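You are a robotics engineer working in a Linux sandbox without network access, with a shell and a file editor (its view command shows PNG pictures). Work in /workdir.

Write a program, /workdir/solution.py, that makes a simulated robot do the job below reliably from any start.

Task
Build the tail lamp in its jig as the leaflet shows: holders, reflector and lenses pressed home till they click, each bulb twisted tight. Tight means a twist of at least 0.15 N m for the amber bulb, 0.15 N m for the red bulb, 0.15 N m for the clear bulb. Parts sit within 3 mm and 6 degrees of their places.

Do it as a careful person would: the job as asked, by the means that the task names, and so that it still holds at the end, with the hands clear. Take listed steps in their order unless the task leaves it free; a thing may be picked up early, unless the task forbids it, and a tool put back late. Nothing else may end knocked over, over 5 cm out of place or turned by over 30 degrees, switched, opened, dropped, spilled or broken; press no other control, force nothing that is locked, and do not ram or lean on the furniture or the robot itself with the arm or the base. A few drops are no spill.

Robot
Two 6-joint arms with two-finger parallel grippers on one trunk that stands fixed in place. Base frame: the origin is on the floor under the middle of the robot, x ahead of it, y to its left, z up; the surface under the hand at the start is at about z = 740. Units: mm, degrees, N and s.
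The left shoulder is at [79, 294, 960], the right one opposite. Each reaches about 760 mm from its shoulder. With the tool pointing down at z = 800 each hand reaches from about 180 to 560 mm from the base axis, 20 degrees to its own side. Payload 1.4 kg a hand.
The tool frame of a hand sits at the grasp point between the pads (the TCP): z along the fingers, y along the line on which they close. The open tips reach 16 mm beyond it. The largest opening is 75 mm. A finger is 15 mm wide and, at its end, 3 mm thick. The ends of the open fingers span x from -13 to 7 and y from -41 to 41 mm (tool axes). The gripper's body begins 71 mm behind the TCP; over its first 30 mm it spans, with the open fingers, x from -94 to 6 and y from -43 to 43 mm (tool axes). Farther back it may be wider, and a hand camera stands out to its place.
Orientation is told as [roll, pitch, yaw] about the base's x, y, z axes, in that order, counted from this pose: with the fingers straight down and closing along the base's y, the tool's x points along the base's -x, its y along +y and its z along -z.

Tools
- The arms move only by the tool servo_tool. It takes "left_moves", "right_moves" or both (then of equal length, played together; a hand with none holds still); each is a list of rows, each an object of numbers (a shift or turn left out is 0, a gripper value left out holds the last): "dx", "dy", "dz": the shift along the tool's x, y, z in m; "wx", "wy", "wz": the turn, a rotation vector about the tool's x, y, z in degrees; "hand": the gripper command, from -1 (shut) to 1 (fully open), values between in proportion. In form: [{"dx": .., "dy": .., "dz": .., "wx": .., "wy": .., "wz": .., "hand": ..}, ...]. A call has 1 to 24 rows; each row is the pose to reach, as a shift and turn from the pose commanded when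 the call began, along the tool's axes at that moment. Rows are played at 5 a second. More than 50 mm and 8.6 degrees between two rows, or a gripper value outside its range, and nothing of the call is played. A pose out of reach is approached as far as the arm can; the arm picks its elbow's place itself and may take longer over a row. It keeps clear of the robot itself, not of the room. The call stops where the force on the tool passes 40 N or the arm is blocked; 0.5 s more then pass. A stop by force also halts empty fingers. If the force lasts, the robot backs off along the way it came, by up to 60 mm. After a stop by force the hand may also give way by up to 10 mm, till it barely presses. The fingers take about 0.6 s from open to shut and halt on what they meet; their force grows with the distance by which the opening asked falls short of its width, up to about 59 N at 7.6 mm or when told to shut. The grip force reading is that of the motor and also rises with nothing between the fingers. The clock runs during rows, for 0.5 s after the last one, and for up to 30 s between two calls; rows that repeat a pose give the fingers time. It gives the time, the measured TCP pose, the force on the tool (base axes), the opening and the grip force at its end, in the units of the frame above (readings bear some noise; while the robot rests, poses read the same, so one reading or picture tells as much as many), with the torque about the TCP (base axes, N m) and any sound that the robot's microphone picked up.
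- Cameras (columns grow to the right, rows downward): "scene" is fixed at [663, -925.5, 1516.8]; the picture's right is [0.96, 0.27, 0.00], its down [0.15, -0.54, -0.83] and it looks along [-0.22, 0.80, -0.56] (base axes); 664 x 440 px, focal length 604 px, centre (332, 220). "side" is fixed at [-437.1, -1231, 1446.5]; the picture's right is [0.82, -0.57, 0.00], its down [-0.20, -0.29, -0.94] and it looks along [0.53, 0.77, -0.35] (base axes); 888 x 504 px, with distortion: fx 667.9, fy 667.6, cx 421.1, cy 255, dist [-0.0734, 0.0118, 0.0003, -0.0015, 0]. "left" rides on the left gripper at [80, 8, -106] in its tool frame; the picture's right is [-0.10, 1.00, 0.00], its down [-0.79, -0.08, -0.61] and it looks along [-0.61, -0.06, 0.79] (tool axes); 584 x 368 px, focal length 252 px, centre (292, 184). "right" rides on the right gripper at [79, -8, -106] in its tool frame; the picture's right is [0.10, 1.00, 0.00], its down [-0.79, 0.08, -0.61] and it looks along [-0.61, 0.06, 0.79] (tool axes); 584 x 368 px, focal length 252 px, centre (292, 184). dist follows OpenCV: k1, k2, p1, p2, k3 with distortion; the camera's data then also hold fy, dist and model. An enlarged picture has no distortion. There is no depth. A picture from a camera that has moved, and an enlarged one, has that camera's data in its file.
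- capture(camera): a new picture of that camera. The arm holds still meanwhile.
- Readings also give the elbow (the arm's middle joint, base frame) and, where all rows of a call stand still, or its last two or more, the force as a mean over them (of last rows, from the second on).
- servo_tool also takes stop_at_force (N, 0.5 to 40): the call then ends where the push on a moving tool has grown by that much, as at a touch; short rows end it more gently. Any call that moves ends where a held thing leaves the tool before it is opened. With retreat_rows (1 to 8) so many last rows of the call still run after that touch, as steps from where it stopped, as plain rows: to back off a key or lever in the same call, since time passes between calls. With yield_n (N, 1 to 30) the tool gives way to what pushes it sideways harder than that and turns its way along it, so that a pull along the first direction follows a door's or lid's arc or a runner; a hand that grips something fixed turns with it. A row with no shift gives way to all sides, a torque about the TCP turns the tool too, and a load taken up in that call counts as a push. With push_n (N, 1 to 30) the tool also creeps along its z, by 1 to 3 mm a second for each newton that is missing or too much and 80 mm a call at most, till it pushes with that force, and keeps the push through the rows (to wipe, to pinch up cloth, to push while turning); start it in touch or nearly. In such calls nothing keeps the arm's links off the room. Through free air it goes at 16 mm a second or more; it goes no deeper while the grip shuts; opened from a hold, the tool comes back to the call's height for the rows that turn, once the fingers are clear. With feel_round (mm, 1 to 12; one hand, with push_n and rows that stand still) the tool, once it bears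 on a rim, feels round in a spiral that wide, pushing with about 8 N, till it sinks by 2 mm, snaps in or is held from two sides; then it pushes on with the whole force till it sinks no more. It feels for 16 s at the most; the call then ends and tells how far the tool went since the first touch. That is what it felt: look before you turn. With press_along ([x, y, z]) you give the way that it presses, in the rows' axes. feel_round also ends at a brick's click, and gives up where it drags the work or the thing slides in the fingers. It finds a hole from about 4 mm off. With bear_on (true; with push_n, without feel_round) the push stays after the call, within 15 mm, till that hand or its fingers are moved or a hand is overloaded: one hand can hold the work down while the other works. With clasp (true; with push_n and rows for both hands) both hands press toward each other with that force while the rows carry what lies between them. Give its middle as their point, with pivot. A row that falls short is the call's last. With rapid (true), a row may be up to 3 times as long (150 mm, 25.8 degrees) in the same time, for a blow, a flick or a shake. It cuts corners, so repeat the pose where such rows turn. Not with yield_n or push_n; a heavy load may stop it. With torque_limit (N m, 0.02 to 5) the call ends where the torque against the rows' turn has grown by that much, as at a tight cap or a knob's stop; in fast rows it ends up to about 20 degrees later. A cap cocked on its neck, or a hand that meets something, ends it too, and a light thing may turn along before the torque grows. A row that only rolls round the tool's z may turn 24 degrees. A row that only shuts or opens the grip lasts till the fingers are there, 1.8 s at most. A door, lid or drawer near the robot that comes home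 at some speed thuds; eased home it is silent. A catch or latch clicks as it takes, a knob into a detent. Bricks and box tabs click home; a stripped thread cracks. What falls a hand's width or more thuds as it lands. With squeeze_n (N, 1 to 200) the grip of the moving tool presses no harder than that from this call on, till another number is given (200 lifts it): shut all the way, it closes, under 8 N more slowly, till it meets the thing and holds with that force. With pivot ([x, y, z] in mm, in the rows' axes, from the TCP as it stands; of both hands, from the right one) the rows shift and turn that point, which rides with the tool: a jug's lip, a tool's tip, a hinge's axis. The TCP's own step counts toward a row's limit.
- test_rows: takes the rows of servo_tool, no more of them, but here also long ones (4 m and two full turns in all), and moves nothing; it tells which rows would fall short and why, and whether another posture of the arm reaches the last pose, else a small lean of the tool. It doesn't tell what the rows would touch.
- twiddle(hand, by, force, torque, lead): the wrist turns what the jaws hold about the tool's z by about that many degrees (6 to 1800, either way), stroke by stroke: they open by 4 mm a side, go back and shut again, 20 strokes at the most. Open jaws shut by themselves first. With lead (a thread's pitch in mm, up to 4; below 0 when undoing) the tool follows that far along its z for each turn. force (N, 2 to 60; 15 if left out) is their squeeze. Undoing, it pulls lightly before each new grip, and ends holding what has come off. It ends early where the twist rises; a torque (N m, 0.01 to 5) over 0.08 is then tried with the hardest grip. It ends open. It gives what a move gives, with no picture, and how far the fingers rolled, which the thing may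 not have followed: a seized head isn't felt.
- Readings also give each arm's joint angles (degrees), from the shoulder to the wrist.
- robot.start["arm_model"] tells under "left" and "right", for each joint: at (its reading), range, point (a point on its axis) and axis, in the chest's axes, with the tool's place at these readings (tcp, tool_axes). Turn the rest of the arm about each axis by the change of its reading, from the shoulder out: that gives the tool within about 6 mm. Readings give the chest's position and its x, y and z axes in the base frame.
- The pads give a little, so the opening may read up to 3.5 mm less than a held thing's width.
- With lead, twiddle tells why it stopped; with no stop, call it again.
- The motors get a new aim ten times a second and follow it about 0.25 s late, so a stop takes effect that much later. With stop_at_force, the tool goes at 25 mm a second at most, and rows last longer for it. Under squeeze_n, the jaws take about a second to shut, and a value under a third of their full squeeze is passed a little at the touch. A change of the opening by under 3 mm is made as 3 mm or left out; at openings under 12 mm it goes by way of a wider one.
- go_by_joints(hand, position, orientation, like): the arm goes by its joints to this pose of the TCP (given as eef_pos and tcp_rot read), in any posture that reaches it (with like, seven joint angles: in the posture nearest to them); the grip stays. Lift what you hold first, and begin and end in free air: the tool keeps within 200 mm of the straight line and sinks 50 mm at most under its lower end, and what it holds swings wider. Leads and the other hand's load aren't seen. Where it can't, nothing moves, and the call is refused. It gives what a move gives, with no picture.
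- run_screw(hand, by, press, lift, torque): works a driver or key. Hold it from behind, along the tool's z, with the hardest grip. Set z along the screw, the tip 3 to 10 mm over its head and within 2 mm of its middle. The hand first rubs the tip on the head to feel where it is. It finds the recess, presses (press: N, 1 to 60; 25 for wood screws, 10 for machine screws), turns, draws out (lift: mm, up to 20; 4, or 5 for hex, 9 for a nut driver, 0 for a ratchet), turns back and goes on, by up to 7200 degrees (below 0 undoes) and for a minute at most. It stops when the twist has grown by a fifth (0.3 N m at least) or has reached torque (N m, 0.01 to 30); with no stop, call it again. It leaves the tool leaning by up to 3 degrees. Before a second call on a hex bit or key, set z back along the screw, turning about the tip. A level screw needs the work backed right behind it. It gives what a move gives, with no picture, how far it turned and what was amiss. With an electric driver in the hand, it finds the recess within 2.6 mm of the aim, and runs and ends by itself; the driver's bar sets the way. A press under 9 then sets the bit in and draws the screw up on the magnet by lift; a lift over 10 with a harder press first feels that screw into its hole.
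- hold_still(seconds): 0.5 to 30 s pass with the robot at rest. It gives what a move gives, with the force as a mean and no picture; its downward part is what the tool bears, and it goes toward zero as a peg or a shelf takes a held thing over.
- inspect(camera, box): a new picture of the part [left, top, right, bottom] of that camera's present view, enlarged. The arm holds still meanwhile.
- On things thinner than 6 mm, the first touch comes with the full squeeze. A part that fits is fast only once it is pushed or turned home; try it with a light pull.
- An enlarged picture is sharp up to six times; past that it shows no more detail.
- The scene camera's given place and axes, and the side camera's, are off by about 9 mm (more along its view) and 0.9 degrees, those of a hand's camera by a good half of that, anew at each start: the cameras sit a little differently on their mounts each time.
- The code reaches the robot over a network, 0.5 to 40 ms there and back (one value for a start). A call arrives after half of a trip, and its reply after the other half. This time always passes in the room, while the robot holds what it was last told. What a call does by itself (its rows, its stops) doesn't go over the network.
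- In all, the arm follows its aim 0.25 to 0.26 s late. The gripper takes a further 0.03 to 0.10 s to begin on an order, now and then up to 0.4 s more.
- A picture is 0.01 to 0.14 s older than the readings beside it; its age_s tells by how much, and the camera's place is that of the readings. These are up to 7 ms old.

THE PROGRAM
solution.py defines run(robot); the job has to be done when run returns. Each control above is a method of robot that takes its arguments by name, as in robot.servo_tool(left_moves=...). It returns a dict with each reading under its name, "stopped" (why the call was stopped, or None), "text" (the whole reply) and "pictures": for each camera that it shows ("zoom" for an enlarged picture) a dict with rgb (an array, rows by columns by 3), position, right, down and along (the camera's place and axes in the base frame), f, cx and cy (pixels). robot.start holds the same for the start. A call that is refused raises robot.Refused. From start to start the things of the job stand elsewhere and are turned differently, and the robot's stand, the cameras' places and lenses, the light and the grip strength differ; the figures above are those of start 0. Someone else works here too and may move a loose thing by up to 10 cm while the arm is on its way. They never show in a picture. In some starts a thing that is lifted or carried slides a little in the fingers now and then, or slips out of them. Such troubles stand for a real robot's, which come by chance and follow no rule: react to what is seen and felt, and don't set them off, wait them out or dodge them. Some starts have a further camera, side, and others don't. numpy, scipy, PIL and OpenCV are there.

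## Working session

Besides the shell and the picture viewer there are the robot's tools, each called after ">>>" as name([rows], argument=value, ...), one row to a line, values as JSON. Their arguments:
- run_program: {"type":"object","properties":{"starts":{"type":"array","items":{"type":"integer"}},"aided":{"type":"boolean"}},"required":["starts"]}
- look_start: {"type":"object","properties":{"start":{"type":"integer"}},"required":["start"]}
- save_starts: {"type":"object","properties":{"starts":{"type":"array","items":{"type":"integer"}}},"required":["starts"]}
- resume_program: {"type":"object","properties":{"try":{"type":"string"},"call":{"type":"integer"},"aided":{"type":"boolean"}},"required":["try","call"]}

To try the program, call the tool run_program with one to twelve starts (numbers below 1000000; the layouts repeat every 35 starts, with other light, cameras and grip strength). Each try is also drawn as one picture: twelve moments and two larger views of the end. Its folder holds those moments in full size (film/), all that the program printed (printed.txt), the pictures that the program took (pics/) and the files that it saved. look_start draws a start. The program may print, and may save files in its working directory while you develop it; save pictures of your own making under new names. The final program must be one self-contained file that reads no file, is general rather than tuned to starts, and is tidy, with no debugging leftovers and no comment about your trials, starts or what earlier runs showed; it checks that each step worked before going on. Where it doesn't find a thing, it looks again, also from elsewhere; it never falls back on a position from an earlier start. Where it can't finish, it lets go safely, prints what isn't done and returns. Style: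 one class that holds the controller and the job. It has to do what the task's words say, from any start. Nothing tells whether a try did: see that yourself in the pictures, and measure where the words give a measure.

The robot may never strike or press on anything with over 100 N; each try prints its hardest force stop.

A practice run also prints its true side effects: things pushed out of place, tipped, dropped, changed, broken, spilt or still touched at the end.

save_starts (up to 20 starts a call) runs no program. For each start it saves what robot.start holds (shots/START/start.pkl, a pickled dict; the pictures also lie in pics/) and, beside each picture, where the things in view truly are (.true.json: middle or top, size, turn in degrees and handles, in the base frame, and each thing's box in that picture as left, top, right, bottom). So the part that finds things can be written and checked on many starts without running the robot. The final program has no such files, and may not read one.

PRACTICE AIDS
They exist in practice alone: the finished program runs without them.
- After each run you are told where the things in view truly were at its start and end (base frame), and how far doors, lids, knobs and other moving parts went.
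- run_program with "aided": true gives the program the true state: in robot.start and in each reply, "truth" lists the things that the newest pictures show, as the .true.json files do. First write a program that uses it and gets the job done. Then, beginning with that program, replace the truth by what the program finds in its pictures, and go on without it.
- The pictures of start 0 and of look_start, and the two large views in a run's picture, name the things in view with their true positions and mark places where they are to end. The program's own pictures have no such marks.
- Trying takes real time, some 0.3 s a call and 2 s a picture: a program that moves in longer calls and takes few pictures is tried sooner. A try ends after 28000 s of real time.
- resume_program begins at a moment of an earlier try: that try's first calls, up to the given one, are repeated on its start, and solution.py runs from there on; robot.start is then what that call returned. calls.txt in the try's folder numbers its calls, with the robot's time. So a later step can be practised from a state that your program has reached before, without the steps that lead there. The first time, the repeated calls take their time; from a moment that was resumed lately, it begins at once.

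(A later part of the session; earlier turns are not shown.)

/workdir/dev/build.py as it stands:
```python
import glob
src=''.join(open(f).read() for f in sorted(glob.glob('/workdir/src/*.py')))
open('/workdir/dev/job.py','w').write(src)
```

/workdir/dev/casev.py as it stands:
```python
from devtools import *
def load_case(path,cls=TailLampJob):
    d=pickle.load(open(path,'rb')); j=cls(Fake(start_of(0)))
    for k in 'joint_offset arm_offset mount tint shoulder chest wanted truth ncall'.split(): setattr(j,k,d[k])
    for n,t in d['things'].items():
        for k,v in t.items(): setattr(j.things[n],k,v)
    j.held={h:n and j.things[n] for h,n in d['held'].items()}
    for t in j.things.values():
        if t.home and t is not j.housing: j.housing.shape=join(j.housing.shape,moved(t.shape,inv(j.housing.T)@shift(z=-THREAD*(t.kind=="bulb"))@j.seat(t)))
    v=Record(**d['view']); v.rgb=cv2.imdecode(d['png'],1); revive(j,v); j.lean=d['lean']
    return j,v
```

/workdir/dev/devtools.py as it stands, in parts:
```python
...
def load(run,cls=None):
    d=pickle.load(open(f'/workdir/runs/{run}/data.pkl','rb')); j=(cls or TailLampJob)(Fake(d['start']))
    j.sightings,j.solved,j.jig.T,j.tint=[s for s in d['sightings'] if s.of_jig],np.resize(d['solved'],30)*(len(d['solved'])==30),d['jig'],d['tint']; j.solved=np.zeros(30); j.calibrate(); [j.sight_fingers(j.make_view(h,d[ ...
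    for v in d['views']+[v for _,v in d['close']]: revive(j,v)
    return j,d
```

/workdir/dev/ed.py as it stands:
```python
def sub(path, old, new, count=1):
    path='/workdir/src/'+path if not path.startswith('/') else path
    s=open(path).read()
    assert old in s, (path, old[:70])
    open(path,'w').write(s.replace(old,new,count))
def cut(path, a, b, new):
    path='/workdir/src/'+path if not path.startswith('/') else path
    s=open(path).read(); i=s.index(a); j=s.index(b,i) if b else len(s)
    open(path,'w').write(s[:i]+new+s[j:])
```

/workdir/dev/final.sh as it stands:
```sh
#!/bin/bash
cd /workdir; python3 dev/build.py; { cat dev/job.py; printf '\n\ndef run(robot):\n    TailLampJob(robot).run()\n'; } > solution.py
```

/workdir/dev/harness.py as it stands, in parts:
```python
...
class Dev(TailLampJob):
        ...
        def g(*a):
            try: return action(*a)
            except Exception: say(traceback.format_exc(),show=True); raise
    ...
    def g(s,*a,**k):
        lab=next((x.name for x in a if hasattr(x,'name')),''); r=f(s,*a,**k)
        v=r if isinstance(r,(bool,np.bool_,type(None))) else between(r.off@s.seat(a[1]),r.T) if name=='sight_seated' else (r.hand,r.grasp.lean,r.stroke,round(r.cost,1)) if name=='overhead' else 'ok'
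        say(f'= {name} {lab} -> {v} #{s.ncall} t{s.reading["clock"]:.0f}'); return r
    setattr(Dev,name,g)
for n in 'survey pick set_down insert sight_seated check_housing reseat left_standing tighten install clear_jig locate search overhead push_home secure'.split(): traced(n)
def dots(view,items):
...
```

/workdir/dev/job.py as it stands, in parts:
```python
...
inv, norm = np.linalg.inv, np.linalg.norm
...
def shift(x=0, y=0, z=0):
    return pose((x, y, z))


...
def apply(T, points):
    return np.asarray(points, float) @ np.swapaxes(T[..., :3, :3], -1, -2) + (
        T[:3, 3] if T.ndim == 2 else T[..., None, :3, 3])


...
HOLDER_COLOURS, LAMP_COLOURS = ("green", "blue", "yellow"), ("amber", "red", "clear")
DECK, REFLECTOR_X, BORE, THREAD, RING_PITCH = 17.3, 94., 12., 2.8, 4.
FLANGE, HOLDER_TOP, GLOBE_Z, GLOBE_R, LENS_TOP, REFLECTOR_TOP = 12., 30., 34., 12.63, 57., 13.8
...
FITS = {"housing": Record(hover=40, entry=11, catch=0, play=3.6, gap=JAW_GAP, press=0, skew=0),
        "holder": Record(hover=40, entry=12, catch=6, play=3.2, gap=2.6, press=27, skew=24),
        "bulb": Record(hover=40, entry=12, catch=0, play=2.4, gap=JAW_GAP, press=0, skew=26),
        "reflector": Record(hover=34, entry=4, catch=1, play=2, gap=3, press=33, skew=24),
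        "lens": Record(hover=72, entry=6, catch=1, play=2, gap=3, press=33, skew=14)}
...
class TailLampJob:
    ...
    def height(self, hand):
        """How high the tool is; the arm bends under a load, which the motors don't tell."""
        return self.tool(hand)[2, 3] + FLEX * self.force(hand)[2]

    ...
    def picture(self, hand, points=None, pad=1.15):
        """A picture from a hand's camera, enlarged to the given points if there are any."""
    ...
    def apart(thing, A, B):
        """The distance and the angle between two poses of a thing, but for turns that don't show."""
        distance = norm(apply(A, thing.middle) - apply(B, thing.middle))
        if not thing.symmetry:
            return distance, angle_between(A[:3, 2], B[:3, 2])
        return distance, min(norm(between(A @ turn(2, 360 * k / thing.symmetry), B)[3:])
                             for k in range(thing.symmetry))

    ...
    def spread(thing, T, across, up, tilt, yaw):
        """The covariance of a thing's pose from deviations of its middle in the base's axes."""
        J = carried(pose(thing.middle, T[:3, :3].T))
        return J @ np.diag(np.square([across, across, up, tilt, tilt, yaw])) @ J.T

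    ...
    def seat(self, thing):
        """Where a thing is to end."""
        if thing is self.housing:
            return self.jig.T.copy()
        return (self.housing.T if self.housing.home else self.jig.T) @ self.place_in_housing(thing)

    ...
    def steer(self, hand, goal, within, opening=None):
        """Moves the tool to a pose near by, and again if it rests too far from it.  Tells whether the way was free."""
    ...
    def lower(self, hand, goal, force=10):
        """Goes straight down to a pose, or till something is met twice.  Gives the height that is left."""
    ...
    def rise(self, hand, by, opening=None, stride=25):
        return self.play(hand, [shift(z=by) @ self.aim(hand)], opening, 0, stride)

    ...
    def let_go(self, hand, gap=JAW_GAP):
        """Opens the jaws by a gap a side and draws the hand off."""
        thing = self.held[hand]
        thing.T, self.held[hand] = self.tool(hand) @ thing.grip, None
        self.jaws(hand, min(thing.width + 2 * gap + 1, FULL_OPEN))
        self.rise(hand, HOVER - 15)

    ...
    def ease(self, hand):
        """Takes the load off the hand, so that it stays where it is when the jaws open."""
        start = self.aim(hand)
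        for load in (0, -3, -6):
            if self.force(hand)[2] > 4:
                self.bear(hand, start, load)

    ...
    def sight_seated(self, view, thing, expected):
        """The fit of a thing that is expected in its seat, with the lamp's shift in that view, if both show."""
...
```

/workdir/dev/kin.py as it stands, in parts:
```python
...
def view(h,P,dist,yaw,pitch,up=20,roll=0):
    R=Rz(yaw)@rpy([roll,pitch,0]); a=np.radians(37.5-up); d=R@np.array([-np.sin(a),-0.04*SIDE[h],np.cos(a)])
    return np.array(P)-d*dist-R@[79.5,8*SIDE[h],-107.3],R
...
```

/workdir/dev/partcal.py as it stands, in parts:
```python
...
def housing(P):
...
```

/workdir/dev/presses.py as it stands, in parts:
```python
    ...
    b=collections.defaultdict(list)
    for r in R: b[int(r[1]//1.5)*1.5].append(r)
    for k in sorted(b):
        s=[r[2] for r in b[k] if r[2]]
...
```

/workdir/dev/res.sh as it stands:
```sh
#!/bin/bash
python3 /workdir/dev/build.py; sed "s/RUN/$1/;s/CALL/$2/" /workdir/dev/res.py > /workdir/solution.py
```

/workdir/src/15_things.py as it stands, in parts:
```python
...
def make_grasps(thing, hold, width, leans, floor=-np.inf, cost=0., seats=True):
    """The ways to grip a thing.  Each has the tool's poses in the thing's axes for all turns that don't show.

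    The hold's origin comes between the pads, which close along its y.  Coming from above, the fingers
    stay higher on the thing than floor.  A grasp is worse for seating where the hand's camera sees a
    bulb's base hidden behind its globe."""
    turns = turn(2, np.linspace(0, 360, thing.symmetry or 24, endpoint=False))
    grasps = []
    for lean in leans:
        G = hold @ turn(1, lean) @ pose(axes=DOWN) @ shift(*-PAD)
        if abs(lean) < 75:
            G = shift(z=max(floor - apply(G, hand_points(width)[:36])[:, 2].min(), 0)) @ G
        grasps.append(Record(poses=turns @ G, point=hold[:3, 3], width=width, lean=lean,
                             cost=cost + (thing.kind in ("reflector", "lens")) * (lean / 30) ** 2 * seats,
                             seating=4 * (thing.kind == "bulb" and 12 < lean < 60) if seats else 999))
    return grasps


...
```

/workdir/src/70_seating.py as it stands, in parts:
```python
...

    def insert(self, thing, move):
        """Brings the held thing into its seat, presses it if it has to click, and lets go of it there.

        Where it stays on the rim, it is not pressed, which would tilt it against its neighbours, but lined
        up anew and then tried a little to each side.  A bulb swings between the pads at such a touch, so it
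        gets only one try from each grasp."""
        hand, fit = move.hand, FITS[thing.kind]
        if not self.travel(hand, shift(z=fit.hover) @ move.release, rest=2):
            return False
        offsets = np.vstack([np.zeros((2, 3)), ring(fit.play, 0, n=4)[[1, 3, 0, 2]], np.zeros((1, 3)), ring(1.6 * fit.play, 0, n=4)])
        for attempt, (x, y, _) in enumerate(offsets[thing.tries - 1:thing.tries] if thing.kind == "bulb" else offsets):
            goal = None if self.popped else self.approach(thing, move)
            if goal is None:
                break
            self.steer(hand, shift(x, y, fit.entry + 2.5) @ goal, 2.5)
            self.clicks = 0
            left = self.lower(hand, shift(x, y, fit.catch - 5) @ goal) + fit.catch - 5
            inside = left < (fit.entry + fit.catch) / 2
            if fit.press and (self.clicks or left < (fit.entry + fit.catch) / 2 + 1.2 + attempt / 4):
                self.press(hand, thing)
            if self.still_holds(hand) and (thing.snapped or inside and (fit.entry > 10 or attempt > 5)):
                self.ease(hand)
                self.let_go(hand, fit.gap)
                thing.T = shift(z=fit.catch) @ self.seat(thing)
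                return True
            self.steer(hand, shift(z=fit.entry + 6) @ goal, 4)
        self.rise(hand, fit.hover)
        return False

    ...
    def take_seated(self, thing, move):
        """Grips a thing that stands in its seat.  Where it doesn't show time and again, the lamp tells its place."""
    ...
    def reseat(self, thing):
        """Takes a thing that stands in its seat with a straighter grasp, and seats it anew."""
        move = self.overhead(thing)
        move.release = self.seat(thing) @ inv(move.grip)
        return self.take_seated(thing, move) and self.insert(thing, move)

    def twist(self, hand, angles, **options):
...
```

```bash
cd /workdir; rm -rf src_bak7; cp -r src src_bak7; cd dev; python3 - <<'EOF'
from ed import *
sub('15_things.py','12 < lean < 60','lean > 12')
sub('70_seating.py','''    def insert(self, thing, move):''','''    def holder_shows_on(self, bulb, view):
        """Whether a view shows the held bulb's holder hanging on it."""
        holder = self.things[HOLDER_COLOURS[LAMP_COLOURS.index(bulb.colour)] + " holder"]
        T = self.tool(view.hand) @ bulb.grip @ shift(z=BORE / 2 - HOLDER_TOP)
        fit = self.refit(view, holder, T, self.spread(holder, T, 2, 4, 5, 1))
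        return bool(fit) and fit.found > .6 and fit.colour > .5 and fit.T[2, 3] > self.seat(holder)[2, 3] + 12

    def wedged(self, hand):
        """Whether the held bulb, which would not go down, sticks in its holder.  If so, it is put back there."""
        bulb, low = self.held[hand], self.aim(hand)
        self.rise(hand, 24, stride=8)
        if not self.holder_shows_on(bulb, self.picture(hand, apply(self.tool(hand) @ bulb.grip, 2 * bulb.corners - (0, 0, 50)))):
            return False
        self.lower(hand, low)
        return True

    def insert(self, thing, move):''')
EOF
python3 build.py; cat > evalwedge.py <<'EOF'
from casev import *
import multiprocessing as mp
class Off(TailLampJob):
    def aim(s,hand): return s.view.T@inv(s.mount[hand])
    tool=aim
    def refit(s,*a,**k):
        s.last=super().refit(*a,**k); return s.last
def one(path):
    try: j,v=load_case(path,Off)
    except Exception as e: return None
    j.view=v; t=j.held[v.hand]
    if t.kind!='bulb' or not j.housing.home: return None
    T=j.tool(v.hand)@t.grip; d=T[:3,3]-j.seat(t)[:3,3]
    if (norm(d[:2])>20 or d[2]<25) and '044_start58/cases/040' not in path: return None
    r=j.holder_shows_on(t,v); f=j.last
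    return path[14:],t.name,j.lean,r,f and (round(f.found,2),round(f.colour,2),f.count,round(f.T[2,3]-j.seat(j.things['green holder'])[2,3]))
if __name__=='__main__':
    paths=sorted(glob.glob('/workdir/runs/03[6-9]*/cases/*g.pkl')+glob.glob('/workdir/runs/04*/cases/*g.pkl'))
    paths=[p for p in paths if any(n and n.split()[-1]=='bulb' for n in pickle.load(open(p,'rb'))['held'].values())]
    with mp.Pool(2) as P: R=[r for r in P.map(one,paths,4) if r]
    print(len(R),sum(r[3] for r in R),sum(r[4] is None for r in R))
    for r in sorted((r for r in R if r[4]),key=lambda r:-r[4][0]*r[4][1])[:14]: print(r)
EOF
time python3 evalwedge.py
```

```text
151 14 1
('040_start34/cases/0263g.pkl', 'red bulb', 42, np.True_, (np.float64(1.0), np.float64(1.0), 35, 39))
('040_start34/cases/0214g.pkl', 'amber bulb', 60, np.True_, (np.float64(0.92), np.float64(0.99), 117, 39))
('044_start58/cases/0583g.pkl', 'clear bulb', 12, np.True_, (np.float64(0.98), np.float64(0.86), 176, 41))
('044_start58/cases/0537g.pkl', 'clear bulb', -54, np.True_, (np.float64(0.93), np.float64(0.9), 266, 40))
('038_start11/cases/0302g.pkl', 'clear bulb', 48, np.True_, (np.float64(0.99), np.float64(0.72), 94, 39))
('040_start32/cases/0426g.pkl', 'clear bulb', 42, np.True_, (np.float64(1.0), np.float64(0.7), 30, 37))
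('043_start39/cases/0407g.pkl', 'clear bulb', 48, np.True_, (np.float64(1.0), np.float64(0.7), 50, 39))
('044_start60/cases/0317g.pkl', 'clear bulb', 42, np.True_, (np.float64(1.0), np.float64(0.7), 43, 41))
('042_start39/cases/0362g.pkl', 'clear bulb', 48, np.True_, (np.float64(1.0), np.float64(0.62), 87, 39))
('043_start25/cases/0374g.pkl', 'clear bulb', 42, np.True_, (np.float64(1.0), np.float64(0.54), 37, 37))
('040_start27/cases/0315g.pkl', 'clear bulb', 48, np.True_, (np.float64(0.8), np.float64(0.65), 123, 13))
('044_start46/cases/0310g.pkl', 'clear bulb', 48, np.True_, (np.float64(0.74), np.float64(0.67), 111, 20))
('039_start25/cases/0315g.pkl', 'clear bulb', 48, np.True_, (np.float64(0.81), np.float64(0.58), 89, 18))
('040_start29/cases/0215g.pkl', 'amber bulb', 48, np.True_, (np.float64(0.67), np.float64(0.69), 113, 30))
real	1m11.275s
user	2m18.852s
sys	0m1.592s
```

```bash
cd /workdir/dev; python3 - <<'EOF'
s=open('evalwedge.py').read()
s=s.replace("return path[14:]","h=j.sight_seated(v,j.housing,j.housing.T); sits=bool(h) and np.less(j.apart(j.housing,h.T,h.off@j.housing.T),(3,2.5)).all()\n    return path[14:]").replace("[2,3]))\nif","[2,3])),sits,h and np.round(j.apart(j.housing,h.T,h.off@j.housing.T),1)\nif")
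s=s.replace("for r in sorted((r for r in R if r[4]),key=lambda r:-r[4][0]*r[4][1])[:14]: print(r)","for r in R:\n        if not r[5]: print(r)")
open('evalwedge.py','w').write(s)
EOF
time python3 evalwedge.py | sed 's/np.float64//g'
```

```text
151 14 1
('038_start13/cases/0275g.pkl', 'amber bulb', -54, np.False_, ((0.18), (0.22), 267, 27), False, None)
('038_start18/cases/0268g.pkl', 'amber bulb', -60, np.False_, ((0.41), (0.35), 234, 19), False, None)
('038_start18/cases/0341g.pkl', 'red bulb', -54, np.False_, ((0.28), (0.15), 268, 28), False, None)
('039_start12/cases/0301g.pkl', 'amber bulb', -60, np.False_, ((0.24), (0.29), 237, 20), False, None)
('039_start21/cases/0265g.pkl', 'amber bulb', -54, np.False_, ((0.3), (0.0), 235, 48), False, None)
('040_start21/cases/0234g.pkl', 'amber bulb', -54, np.False_, ((0.31), (0.0), 248, 48), False, None)
('040_start26/cases/0247g.pkl', 'amber bulb', -60, np.False_, ((0.16), (0.09), 267, 29), False, None)
('040_start29/cases/0288g.pkl', 'red bulb', -54, np.False_, ((0.33), (0.14), 266, 29), False, None)
('042_start58/cases/0311g.pkl', 'red bulb', -54, np.False_, ((0.28), (0.0), 255, 47), False, None)
('042_start68/cases/0235g.pkl', 'amber bulb', -54, np.False_, ((0.25), (0.04), 269, 36), False, None)
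('043_start39/cases/0355g.pkl', 'red bulb', -54, np.False_, ((0.36), (0.07), 267, 33), False, None)
('044_start44/cases/0285g.pkl', 'amber bulb', -54, np.False_, ((0.31), (0.24), 261, 26), False, None)
('044_start58/cases/0252g.pkl', 'amber bulb', -54, np.False_, ((0.2), (0.05), 271, 35), False, None)
('044_start58/cases/0401g.pkl', 'clear bulb', 60, np.False_, ((0.36), (0.13), 80, 53), False, None)
('044_start58/cases/0409g.pkl', 'clear bulb', 60, np.False_, ((0.4), (0.25), 43, 52), False, None)
real	2m32.017s
user	4m54.375s
sys	0m4.011s
```

```bash
cd /workdir; cat > solution.py <<'EOF'
import numpy as np
from scipy.spatial.transform import Rotation
DOWN=np.diag([-1,1,-1.])
def run(robot):
    def show(tag):
        r = robot.capture(camera="left")
        print(tag, r["left_eef_pos"], r["left_wrist_force"], [(t["name"][:9], t["centre"], t["yaw"], t["tilt"]) for t in r["truth"] if any(k in t["name"] for k in ("clear bulb", "yellow", "housing"))])
        return r
    def move(d, n=1, **k):
        R = Rotation.from_euler("xyz", r["left_tcp_rot"], degrees=True).as_matrix() @ DOWN
        v = R.T @ np.array(d) / 1000
        q = robot.servo_tool(left_moves=[dict(dx=v[0]*(i+1)/n, dy=v[1]*(i+1)/n, dz=v[2]*(i+1)/n, **k) for i in range(n)] + [dict(dx=v[0], dy=v[1], dz=v[2], **k)])
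        print([l for l in q["text"].splitlines() if l.startswith(("heard", "stopped"))])
    r = show("contact")
    for k in range(8):
        move((0, 0, 7), 2)
        show("up %d" % k)
EOF
```

```text
(no output)
```

>>> resume_program(try="044_start58", call=396, aided=true)

```text
start 58: the program crashed; ended at 510 s after 1 calls; force stops 0; side effects: tl back bulb is still touched; picture: runs/046_start58/film.png
truly, at the start (base frame, mm): tail lamp housing middle [385.0, -64.0, 752.0], turned -91.0 degrees; green bulb holder middle [662.0, -76.0, 755.0], turned 58.0 degrees; blue bulb holder middle [400.0, -335.0, 765.0], turned -2.0 degrees; yellow bulb holder middle [342.0, -335.0, 755.0], turned 91.0 degrees; amber bulb middle [641.0, -277.0, 751.0], turned 81.0 degrees; red bulb middle [475.0, -416.0, 751.0], turned 86.0 degrees; clear bulb middle [464.0, -52.0, 751.0], turned -148.0 degrees; red reflector middle [632.0, -204.0, 747.0], turned -117.0 degrees; amber lens middle [429.0, 330.0, 768.0], turned -104.0 degrees; red lens middle [584.0, 214.0, 768.0], turned -94.0 degrees; clear lens middle [444.0, 144.0, 768.0], turned 105.0 degrees; orange lead middle [377.0, -555.0, 743.0]; orange plug middle [356.0, -653.0, 747.0], turned -180.0 degrees; orange plug middle [398.0, -653.0, 747.0], turned -180.0 degrees; white lead middle [466.0, -555.0, 743.0]; white plug middle [444.0, -653.0, 747.0], turned -180.0 degrees
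truly, at the end (base frame, mm): tail lamp housing middle [550.0, 0.0, 760.0], turned -90.0 degrees; green bulb holder middle [550.0, 86.0, 769.0], turned 55.0 degrees; blue bulb holder middle [550.0, 23.0, 769.0], turned -18.0 degrees; yellow bulb holder middle [550.0, -38.0, 769.0], turned 50.0 degrees; amber bulb middle [550.0, 85.0, 792.0], turned 125.0 degrees; red bulb middle [550.0, 23.0, 793.0], turned 92.0 degrees; clear bulb middle [550.0, -39.0, 803.0], turned -164.0 degrees; red reflector middle [632.0, -204.0, 747.0], turned -117.0 degrees; amber lens middle [429.0, 330.0, 768.0], turned -104.0 degrees; red lens middle [584.0, 214.0, 768.0], turned -94.0 degrees; clear lens middle [444.0, 144.0, 768.0], turned 105.0 degrees; bulb board middle [484.0, -284.0, 751.0], turned -93.0 degrees; tail lamp leaflet middle [829.0, -79.0, 873.0], turned -88.0 degrees; orange lead middle [377.0, -555.0, 743.0]; white lead middle [466.0, -555.0, 743.0]; orange plug middle [356.0, -653.0, 747.0], turned -180.0 degrees
Traceback (most recent call last):
  File "solution.py", line 14, in run
    r = show("contact")
  File "solution.py", line 7, in show
    print(tag, r["left_eef_pos"], r["left_wrist_force"], [(t["name"][:9], t["centre"], t["yaw"], t["tilt"]) for t in r["truth"] if any(k in t["name"] for k in ("clear bulb", "yellow", "housing"))])
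               ~^^^^^^^^^^^^^^^^
KeyError: 'left_eef_pos'
```

```bash
cd /workdir; cat > solution.py <<'EOF'
import numpy as np
from scipy.spatial.transform import Rotation
DOWN=np.diag([-1,1,-1.])
def run(robot):
    r = robot.start
    def show(tag, q):
        p = robot.capture(camera="left")
        print(tag, q["left_eef_pos"], q["left_wrist_force"], [(t["name"][:9], t["centre"], t["yaw"], t["tilt"]) for t in p["truth"] if any(k in t["name"] for k in ("clear bulb", "yellow", "housing"))],[l for l in q["text"].splitlines() if l.startswith(("heard", "stopped"))])
    def move(d, n=1, **k):
        R = Rotation.from_euler("xyz", r["left_tcp_rot"], degrees=True).as_matrix() @ DOWN
        v = R.T @ np.array(d) / 1000
        return robot.servo_tool(left_moves=[dict(dx=v[0]*(i+1)/n, dy=v[1]*(i+1)/n, dz=v[2]*(i+1)/n, **k) for i in range(n)] + [dict(dx=v[0], dy=v[1], dz=v[2], **k)])
    show("contact", r)
    for k in range(8):
        show("up %d" % k, move((0, 0, 8), 2))
EOF
```

```text
(no output)
```

>>> resume_program(try="044_start58", call=396, aided=true)

```text
start 58: the program ran to its end; ended at 519 s after 17 calls; force stops 0; side effects: tl back bulb is still touched; picture: runs/047_start58/film.png
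truly, at the start (base frame, mm): tail lamp housing middle [385.0, -64.0, 752.0], turned -91.0 degrees; green bulb holder middle [662.0, -76.0, 755.0], turned 58.0 degrees; blue bulb holder middle [400.0, -335.0, 765.0], turned -2.0 degrees; yellow bulb holder middle [342.0, -335.0, 755.0], turned 91.0 degrees; amber bulb middle [641.0, -277.0, 751.0], turned 81.0 degrees; red bulb middle [475.0, -416.0, 751.0], turned 86.0 degrees; clear bulb middle [464.0, -52.0, 751.0], turned -148.0 degrees; red reflector middle [632.0, -204.0, 747.0], turned -117.0 degrees; amber lens middle [429.0, 330.0, 768.0], turned -104.0 degrees; red lens middle [584.0, 214.0, 768.0], turned -94.0 degrees; clear lens middle [444.0, 144.0, 768.0], turned 105.0 degrees; orange lead middle [377.0, -555.0, 743.0]; orange plug middle [356.0, -653.0, 747.0], turned -180.0 degrees; orange plug middle [398.0, -653.0, 747.0], turned -180.0 degrees; white lead middle [466.0, -555.0, 743.0]; white plug middle [444.0, -653.0, 747.0], turned -180.0 degrees
truly, at the end (base frame, mm): tail lamp housing middle [551.0, 0.0, 806.0], turned -90.0 degrees; green bulb holder middle [551.0, 86.0, 813.0], turned 55.0 degrees; blue bulb holder middle [551.0, 24.0, 815.0], turned -18.0 degrees; yellow bulb holder middle [551.0, -38.0, 816.0], turned 50.0 degrees; amber bulb middle [552.0, 87.0, 837.0], turned 125.0 degrees; red bulb middle [552.0, 24.0, 838.0], turned 92.0 degrees; clear bulb middle [552.0, -38.0, 840.0], turned -165.0 degrees; red reflector middle [632.0, -204.0, 747.0], turned -117.0 degrees; amber lens middle [429.0, 330.0, 768.0], turned -104.0 degrees; red lens middle [584.0, 214.0, 768.0], turned -94.0 degrees; clear lens middle [444.0, 144.0, 768.0], turned 105.0 degrees; bulb board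 middle [484.0, -284.0, 751.0], turned -93.0 degrees; tail lamp leaflet middle [829.0, -79.0, 873.0], turned -88.0 degrees; orange lead middle [377.0, -555.0, 743.0]; white lead middle [466.0, -555.0, 743.0]; orange plug middle [356.0, -653.0, 747.0], turned -180.0 degrees
contact [544.5, -43.0, 817.0] [-8.0, 0.3, 6.6] [('tail lamp', [550.0, 0.0, 760.0], -90.0, 0), ('yellow bu', [550.0, -38.0, 769.0], 50.0, 1), ('clear bul', [550.0, -39.0, 803.0], -164.0, 4)] []
up 0 [545.2, -42.8, 811.0] [-1.2, -3.0, 1.6] [('tail lamp', [550.0, 0.0, 760.0], -90.0, 0), ('yellow bu', [550.0, -38.0, 769.0], 50.0, 2), ('clear bul', [550.0, -39.0, 794.0], -165.0, 2)] []
up 1 [545.8, -42.1, 813.1] [0.8, -1.4, -1.4] [('tail lamp', [550.0, 1.0, 761.0], -90.0, 1), ('yellow bu', [550.0, -37.0, 770.0], 50.0, 2), ('clear bul', [551.0, -38.0, 795.0], -165.0, 2)] []
up 2 [545.7, -42.1, 819.0] [1.8, -2.9, -3.6] [('tail lamp', [549.0, 1.0, 766.0], -90.0, 2), ('yellow bu', [550.0, -37.0, 776.0], 50.0, 2), ('clear bul', [551.0, -38.0, 800.0], -165.0, 2)] []
up 3 [546.4, -42.3, 826.7] [1.3, -1.6, -2.6] [('tail lamp', [550.0, 0.0, 773.0], -90.0, 2), ('yellow bu', [550.0, -38.0, 783.0], 50.0, 2), ('clear bul', [551.0, -38.0, 808.0], -165.0, 2)] []
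up 4 [546.7, -42.1, 834.6] [-0.1, -2.0, -3.6] [('tail lamp', [550.0, 0.0, 781.0], -90.0, 2), ('yellow bu', [550.0, -38.0, 791.0], 50.0, 2), ('clear bul', [551.0, -38.0, 816.0], -165.0, 2)] []
up 5 [546.7, -41.7, 841.5] [0.1, -0.6, -3.3] [('tail lamp', [550.0, 0.0, 789.0], -90.0, 2), ('yellow bu', [550.0, -38.0, 799.0], 50.0, 2), ('clear bul', [551.0, -38.0, 823.0], -165.0, 2)] []
up 6 [547.3, -41.5, 851.8] [2.0, -3.4, -2.9] [('tail lamp', [551.0, 1.0, 798.0], -90.0, 2), ('yellow bu', [551.0, -38.0, 809.0], 50.0, 2), ('clear bul', [552.0, -38.0, 833.0], -165.0, 2)] []
up 7 [547.8, -41.8, 859.4] [1.8, -2.6, -2.3] [('tail lamp', [551.0, 0.0, 806.0], -90.0, 2), ('yellow bu', [551.0, -38.0, 816.0], 50.0, 2), ('clear bul', [552.0, -38.0, 840.0], -165.0, 2)] []
```

```bash
cd /workdir; cp src_bak7/70_seating.py src/70_seating.py; cd dev; python3 - <<'EOF'
from ed import *
sub('70_seating.py','''    def insert(self, thing, move):''','''    def shows_lamp_raised(self, view, by):
        """Whether a view shows the lamp so much higher rather than in the jig."""
        places = [self.housing.T, shift(z=by) @ self.housing.T]
        fits = [self.refit(view, self.housing, T, self.spread(self.housing, T, 2.5, 2.5, 1.5, 1)) for T in places]
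        low, high = (fit.found if fit else 0 for fit in fits)
        return high > max(1.3 * low, .5)

    def caught(self, hand):
        """Whether the held bulb has been right in, so that the lamp rises with it.  It is then put back down."""
        bulb, lift = self.held[hand], FITS["bulb"].entry + 8
        seated = shift(z=self.seat(bulb)[2, 3] - (self.aim(hand) @ bulb.grip)[2, 3]) @ self.aim(hand)
        self.steer(hand, shift(z=lift) @ seated, 4)
        if not self.shows_lamp_raised(self.picture(hand), self.height(hand) - seated[2, 3]):
            return False
        self.lower(hand, shift(z=-5) @ seated)
        return True

    def leave(self, thing, hand):
        """Lets go of a thing in its seat."""
        self.ease(hand)
        self.let_go(hand, FITS[thing.kind].gap)
        thing.T = shift(z=FITS[thing.kind].catch) @ self.seat(thing)
        return True

    def insert(self, thing, move):''')
sub('70_seating.py','''            inside = left < (fit.entry + fit.catch) / 2
''','''            inside = left < (fit.entry + fit.catch) / 2 or thing.kind == "bulb" and self.caught(hand)
''')
sub('70_seating.py','''                self.ease(hand)
                self.let_go(hand, fit.gap)
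                thing.T = shift(z=fit.catch) @ self.seat(thing)
                return True
''','''                return self.leave(thing, hand)
''')
sub('70_seating.py','''        return self.take_seated(thing, move) and self.insert(thing, move)
''','''        if not self.take_seated(thing, move):
            return False
        if thing.kind == "bulb" and self.caught(move.hand):
            return self.leave(thing, move.hand)
        return self.insert(thing, move)
''')
sub('/workdir/dev/harness.py',"push_home secure'","push_home secure caught'")
EOF
python3 build.py; cat > evalwedge.py <<'EOF'
from casev import *
import multiprocessing as mp
class Off(TailLampJob):
    def aim(s,hand): return s.view.T@inv(s.mount[hand])
    tool=aim
    def refit(s,*a,**k):
        f=super().refit(*a,**k); s.last.append(f and round(float(f.found),2)); return f
def one(path):
    try: j,v=load_case(path,Off)
    except Exception as e: return None
    j.view=v; t=j.held[v.hand]; j.last=[]
    if t.kind!='bulb' or not j.housing.home: return None
    T=j.tool(v.hand)@t.grip; d=T[:3,3]-j.seat(t)[:3,3]
    if (norm(d[:2])>10 or d[2]>25): return None
    r=j.shows_lamp_raised(v,20)
    return path[14:],t.name,j.lean,r,j.last
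if __name__=='__main__':
    paths=sorted(glob.glob('/workdir/runs/03[6-9]*/cases/*g.pkl')+glob.glob('/workdir/runs/04*/cases/*g.pkl'))
    paths=[p for p in paths if any(n and n.split()[-1]=='bulb' for n in pickle.load(open(p,'rb'))['held'].values())]
    with mp.Pool(2) as P: R=[r for r in P.map(one,paths,4) if r]
    print(len(R),sum(r[3] for r in R), np.percentile([r[4][0] or 0 for r in R],[0,5,50]),np.percentile([r[4][1] or 0 for r in R],[50,95,100]))
    for r in sorted(R,key=lambda r:(r[4][0] or 0)-(r[4][1] or 0))[:8]: print(r)
EOF
time python3 evalwedge.py
```

```text
150 0 [0.7 0.7 0.8] [0.3 0.5 0.7]
('040_start29/cases/0218g.pkl', 'amber bulb', 48, np.False_, [0.8, 0.58])
('042_start45/cases/0266g.pkl', 'amber bulb', -54, np.False_, [0.68, 0.45])
('040_start19/cases/0270g.pkl', 'amber bulb', -54, np.False_, [0.71, 0.46])
('038_start15/cases/0243g.pkl', 'amber bulb', -54, np.False_, [0.66, 0.4])
('042_start45/cases/0299g.pkl', 'amber bulb', -54, np.False_, [0.72, 0.45])
('039_start19/cases/0236g.pkl', 'amber bulb', -54, np.False_, [0.74, 0.47])
('044_start60/cases/0320g.pkl', 'clear bulb', 42, np.False_, [0.97, 0.68])
('040_start24/cases/0399g.pkl', 'clear bulb', -54, np.False_, [0.67, 0.38])
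real	1m57.606s
user	3m48.645s
sys	0m3.034s
```

```bash
cd /workdir/dev; python3 - <<'EOF'
from ed import *
sub('70_seating.py','2.5, 2.5, 1.5, 1)) for T in places','2.5, 3.5, 1.5, 1)) for T in places')
sub('70_seating.py','return high > max(1.3 * low, .5)','return high > max(low + .1, .45)')
EOF
cd ..; dev/res.sh 044_start58 219; cat >> solution.py <<'EOF'
_lower=Dev.lower
def fake(s,hand,goal,force=10):
    r=_lower(s,hand,goal,force); t=s.held[hand]
    import inspect
    if t and t.kind=='bulb' and inspect.stack()[1].function=='insert': return r+10
    return r
Dev.lower=fake
_build=Dev.build
Dev.build=lambda s,parts:_build(s,[p for p in parts if p.kind in('housing','holder','bulb')])
EOF
cat solution.py
```

```text
import sys
sys.path.insert(0,'/workdir/dev')
from harness import *
def run(robot):
    j=resumed(robot,'/workdir/runs/044_start58/st/219.pkl'); Dev.survey=lambda s:True; j.run()
_lower=Dev.lower
def fake(s,hand,goal,force=10):
    r=_lower(s,hand,goal,force); t=s.held[hand]
    import inspect
    if t and t.kind=='bulb' and inspect.stack()[1].function=='insert': return r+10
    return r
Dev.lower=fake
_build=Dev.build
Dev.build=lambda s,parts:_build(s,[p for p in parts if p.kind in('housing','holder','bulb')])
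```

>>> resume_program(try="044_start58", call=219, aided=true)

```text
start 58: the program ran to its end; ended at 607 s after 247 calls; force stops 0; side effects: none; picture: runs/048_start58/film.png
truly, at the start (base frame, mm): tail lamp housing middle [385.0, -64.0, 752.0], turned -91.0 degrees; green bulb holder middle [662.0, -76.0, 755.0], turned 58.0 degrees; blue bulb holder middle [400.0, -335.0, 765.0], turned -2.0 degrees; yellow bulb holder middle [342.0, -335.0, 755.0], turned 91.0 degrees; amber bulb middle [641.0, -277.0, 751.0], turned 81.0 degrees; red bulb middle [475.0, -416.0, 751.0], turned 86.0 degrees; clear bulb middle [464.0, -52.0, 751.0], turned -148.0 degrees; red reflector middle [632.0, -204.0, 747.0], turned -117.0 degrees; amber lens middle [429.0, 330.0, 768.0], turned -104.0 degrees; red lens middle [584.0, 214.0, 768.0], turned -94.0 degrees; clear lens middle [444.0, 144.0, 768.0], turned 105.0 degrees; orange lead middle [377.0, -555.0, 743.0]; orange plug middle [356.0, -653.0, 747.0], turned -180.0 degrees; orange plug middle [398.0, -653.0, 747.0], turned -180.0 degrees; white lead middle [466.0, -555.0, 743.0]; white plug middle [444.0, -653.0, 747.0], turned -180.0 degrees
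truly, at the end (base frame, mm): tail lamp housing middle [549.0, 1.0, 760.0], turned -90.0 degrees; green bulb holder middle [550.0, 87.0, 769.0], turned 55.0 degrees; blue bulb holder middle [549.0, 25.0, 769.0], turned -18.0 degrees; yellow bulb holder middle [549.0, -37.0, 769.0], turned 46.0 degrees; amber bulb middle [550.0, 86.0, 792.0], turned 122.0 degrees; red bulb middle [550.0, 24.0, 792.0], turned 92.0 degrees; clear bulb middle [549.0, -37.0, 792.0], turned 110.0 degrees; red reflector middle [632.0, -204.0, 747.0], turned -117.0 degrees; amber lens middle [429.0, 330.0, 768.0], turned -104.0 degrees; red lens middle [584.0, 214.0, 768.0], turned -94.0 degrees; clear lens middle [444.0, 144.0, 768.0], turned 105.0 degrees; bulb board middle [484.0, -284.0, 751.0], turned -93.0 degrees; orange lead middle [377.0, -555.0, 743.0]; white lead middle [466.0, -555.0, 743.0]; orange plug middle [356.0, -653.0, 747.0], turned -180.0 degrees; orange plug middle [398.0, -653.0, 747.0], turned -180.0 degrees
Not done: reflector, amber lens, red lens, clear lens
```

```bash
cd /workdir; grep -B7 "= caught" runs/048_start58/log.txt | cut -c1-170 | head -70; dev/sm.sh 048
```

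```text
  #257 t332 r3 stop12 at[543.   80.8 825. ] F[ 0.3  1.1 -2.8] M0.05 w23.7 g55 
  #258 t333 r2 stop12 at[544.1  81.8 828.7] F[-0.2 -0.2 -1.9] M0.01 w23.7 g55 
 refit housing q0.00 found0.21 col0.00 n577 d[-1.2  3.  -2.6] rot[-0.4 -1.9  0.3] #259 true[548.0, -1.0, 774.0] tilt3 mine[547.4   4.  756.9]
 refit housing q0.00 found0.71 col0.00 n523 d[ 0.4 -1.5 -3.6] rot[ 0.5  3.7 -0.5] #259 true[548.0, -1.0, 774.0] tilt3 mine[549.1  -0.6 774.8]
  #260 t335 r6 stop10 at[545.9  84.1 816. ] F[-2.9 -2.   3.2] M0.02 w23.7 g55 stopped in row 6 (right hand): FORCE
  #261 t336 r4 stop10 at[545.9  84.5 815.5] F[-4.6 -3.8  4.6] M0.04 w23.7 g55 stopped in row 4 (right hand): FORCE
 lower left11.7 amber bulb
= caught  -> True #261 t336
--
 lower left2.5 red bulb
  #341 t442 r3 stop12 at[538.5  15.8 820.3] F[-0.2  0.9 -2.7] M0.0 w23.9 g55 
  #342 t443 r2 stop12 at[543.8  18.6 829.6] F[ 0.4  0.3 -3. ] M-0.03 w23.9 g55 
 refit housing q0.07 found0.19 col0.38 n652 d[0.4 0.8 4. ] rot[-0.7 -0.  -0.5] #343 true[549.0, -2.0, 781.0] tilt1 mine[548.9   1.  763.5]
 refit housing q0.51 found0.74 col0.68 n478 d[ 0.7 -1.5  2.1] rot[ 0.1  0.4 -1.2] #343 true[549.0, -2.0, 781.0] tilt1 mine[549.1  -1.3 782.1]
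  #344 t446 r7 stop10 at[543.6  19.7 806.2] F[-3.2 -1.2  3.3] M-0.03 w23.9 g56 
 lower left3.0 red bulb
= caught  -> True #344 t446
--
 lower left2.6 clear bulb
  #425 t557 r3 stop12 at[540.4 -44.5 822. ] F[ 0.3  1.  -4.1] M-0.01 w23.8 g55 
  #426 t558 r2 stop12 at[546.4 -43.9 828.3] F[-0.2  0.5 -3. ] M-0.01 w23.8 g55 
 refit housing q0.13 found0.29 col0.44 n609 d[3.5 0.3 1.7] rot[ 1.5 -1.6 -1.4] #427 true[549.0, -2.0, 780.0] tilt1 mine[552.    0.5 761.2]
 refit housing q0.50 found0.73 col0.69 n531 d[ 1.9 -3.2  2.3] rot[-0.1 -0.2 -0.3] #427 true[549.0, -2.0, 780.0] tilt1 mine[550.4  -3.  781. ]
  #428 t560 r6 stop10 at[546.3 -39.3 805.7] F[-2.1 -2.3  3.8] M0.01 w23.8 g55 
 lower left2.5 clear bulb
= caught  -> True #428 t560
== 048_start58 Not done: reflector, amber lens, red lens, clear lens
plan amber bulb right lean54 cost26.5 
```

```bash
cd /workdir; n=$(grep -n "#261 " runs/048_start58/log.txt | head -1 | cut -d: -f1); sed -n "$((n-16)),+50p" runs/048_start58/log.txt | cut -c1-170
```

```text
 refit amber bulb q0.70 found0.95 col0.74 n130 d[-0.8  0.3 -1.2] rot[0.6 0.3 0.3] #251 true[547.0, 88.0, 834.0] tilt2 mine[548.3  88.6 834.6]
 refit jig q0.00 found0.80 col0.00 n413 d[ 1.4  1.3 -0.6] rot[ 0.3  0.5 -0.1] #251 
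 lineup amber bulb est[-1.8  0.2 39.1] tilt0 err[ 0.8 -0.8 -0.1] ttilt2 #251
  #252 t325 r2 stop12 at[543.4  85.4 850.6] F[ 1.7  1.7 -0.2] M0.02 w23.7 g55 
  #253 t327 r3 stop12 at[543.7  83.8 827.4] F[-0.8 -0.4  0.5] M0.02 w23.7 g55 
 refit amber bulb q0.73 found0.97 col0.75 n133 d[-1.2 -0.  -1.1] rot[ 0.8 -0.   0.8] #254 true[548.0, 88.0, 813.0] tilt3 mine[549.3  87.6 813.2]
 refit jig q0.00 found0.80 col0.00 n504 d[ 1.5 -0.6 -0.6] rot[ 0.5  0.5 -0.2] #254 
 lineup amber bulb est[-1.1  1.1 17.9] tilt1 err[ 0.6  0.1 -0.3] ttilt3 #254
  #255 t328 r2 stop12 at[546.   83.5 825.8] F[-2.4 -1.4  0.5] M0.0 w23.7 g55 
  #256 t330 r5 stop10 at[544.3  82.4 806.7] F[-4.5 -3.8  5.9] M0.0 w23.7 g55 
 lower left3.0 amber bulb
  #257 t332 r3 stop12 at[543.   80.8 825. ] F[ 0.3  1.1 -2.8] M0.05 w23.7 g55 
  #258 t333 r2 stop12 at[544.1  81.8 828.7] F[-0.2 -0.2 -1.9] M0.01 w23.7 g55 
 refit housing q0.00 found0.21 col0.00 n577 d[-1.2  3.  -2.6] rot[-0.4 -1.9  0.3] #259 true[548.0, -1.0, 774.0] tilt3 mine[547.4   4.  756.9]
 refit housing q0.00 found0.71 col0.00 n523 d[ 0.4 -1.5 -3.6] rot[ 0.5  3.7 -0.5] #259 true[548.0, -1.0, 774.0] tilt3 mine[549.1  -0.6 774.8]
  #260 t335 r6 stop10 at[545.9  84.1 816. ] F[-2.9 -2.   3.2] M0.02 w23.7 g55 stopped in row 6 (right hand): FORCE
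  #261 t336 r4 stop10 at[545.9  84.5 815.5] F[-4.6 -3.8  4.6] M0.04 w23.7 g55 stopped in row 4 (right hand): FORCE
 lower left11.7 amber bulb
= caught  -> True #261 t336
  #262 t337 r2  at[545.5  84.7 815.9] F[-1.8 -0.8  2.3] M0.02 w23.7 g55 
  #263 t338 r1 sque200 at[546.1  84.1 816. ] F[ 0.  -0.8  0.6] M-0.01 w35.6 g0 
  #264 t339 r2  at[546.9  84.9 859.8] F[-0.5  0.2 -0.2] M0.03 w35.6 g0 
= insert amber bulb -> True #264 t339
= overhead amber bulb -> ('left', -18, 75, np.float64(4.1)) #264 t339
  #266 t343 r16  at[ 268.4 -330.1  996.7] F[ 0.1 -0.6  0.8] M0.04 w35.6 g0 
  #268 t346 l14  at[546.4  89.3 851.7] F[ 1.4 -0.8  1.2] M-0.02 w55.7 g0 
 refit jig q0.62 found0.77 col0.81 n745 d[-0.7  1.6 -2.4] rot[-1.1  0.8  0.4] #269 
 refit amber bulb q0.61 found0.97 col0.63 n118 d[-0.6  1.6 -1.1] rot[ 2.  -1.5 -0.1] #269 true[550.0, 87.0, 794.0] tilt2 mine[547.2  89.5 792.4]
= sight_seated amber bulb -> [-1.   0.3 -1.1  2.  -1.5 -0.4] #269 t346
  #270 t348 l2 stop12 at[542.9  88.8 839.5] F[ 1.8 -0.7  0.1] M0.01 w36.7 g0 
  #271 t350 l7 stop10 at[542.2  88.5 810.9] F[-1.5  0.8  0.8] M0.02 w36.7 g0 
 lower left0.9 None
  #272 t351 l1 sque50.0 at[542.7  88.  810.4] F[-0.8  0.7  1.5] M0.01 w23.9 g55 
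  #273 t352 l2  at[541.8  88.1 808.3] F[ 1.  -1.5 12.3] M0.01 w23.9 g55 
  #274 t353 l2  at[541.1  89.3 806. ] F[-1.5  1.1 18.4] M0.03 w23.9 g55 
  #275 t356 l14 torq0.18 at[543.6  94.6 805.1] F[-2.   0.5 16.1] M0.05 w23.9 g55 
  #276 t357 l2  at[545.9  93.7 809.1] F[-3.3  1.4  1.3] M0.02 w23.9 g55 
  #277 t358 l1 sque200 at[544.   93.2 807.6] F[ 0.4 -0.2  0.8] M-0.02 w35.8 g0 
  #278 t359 l2  at[546.4  92.4 852.1] F[ 0.4 -1.1 -0.7] M0.06 w35.8 g0 
= overhead amber bulb -> ('left', -18, 75, np.float64(4.1)) #278 t359
  #280 t362 l12  at[542.9  86.2 852.4] F[-3.5  1.9  0.3] M-0.02 w54.9 g0 
 refit jig q0.66 found0.82 col0.81 n746 d[-2.   0.4 -3.2] rot[-0.9  0.3 -0.1] #281 
 refit amber bulb q0.61 found0.97 col0.63 n115 d[-1.1 -0.1 -1. ] rot[1.7 1.2 0.1] #281 true[549.0, 87.0, 793.0] tilt0 mine[545.9  87.  791. ]
= sight_seated amber bulb -> [-0.4 -0.4 -1.   1.7  1.2  0.1] #281 t362
  #282 t363 l2 stop12 at[542.3  85.7 838.2] F[ 4.1 -2.2 -0.9] M-0.01 w35.8 g0 
  #283 t366 l7 stop10 at[541.7  84.9 808.9] F[-3.2  1.2 -0.1] M-0.01 w35.8 g0 
 lower left0.1 None
  #284 t366 l1 sque50.0 at[542.1  84.6 808.8] F[1.3 0.  4.3] M-0.01 w23.9 g54 
  #285 t367 l2  at[541.3  85.6 807.1] F[ 1.4 -0.7 11.9] M-0.01 w23.9 g55 
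  #286 t368 l2  at[540.3  85.1 804.6] F[ 0.2  0.1 20.9] M0.02 w23.9 g56 
  #287 t371 l14 torq0.18 at[542.2  87.9 808.3] F[-2.6  2.7  2.3] M-0.04 w23.9 g55 stopped in row 7 (left hand): the torque grew by the amount asked; the commanded pose is
```

```bash
cd /workdir; dev/final.sh; wc solution.py
```

```text
  2020  13330 107457 solution.py
```

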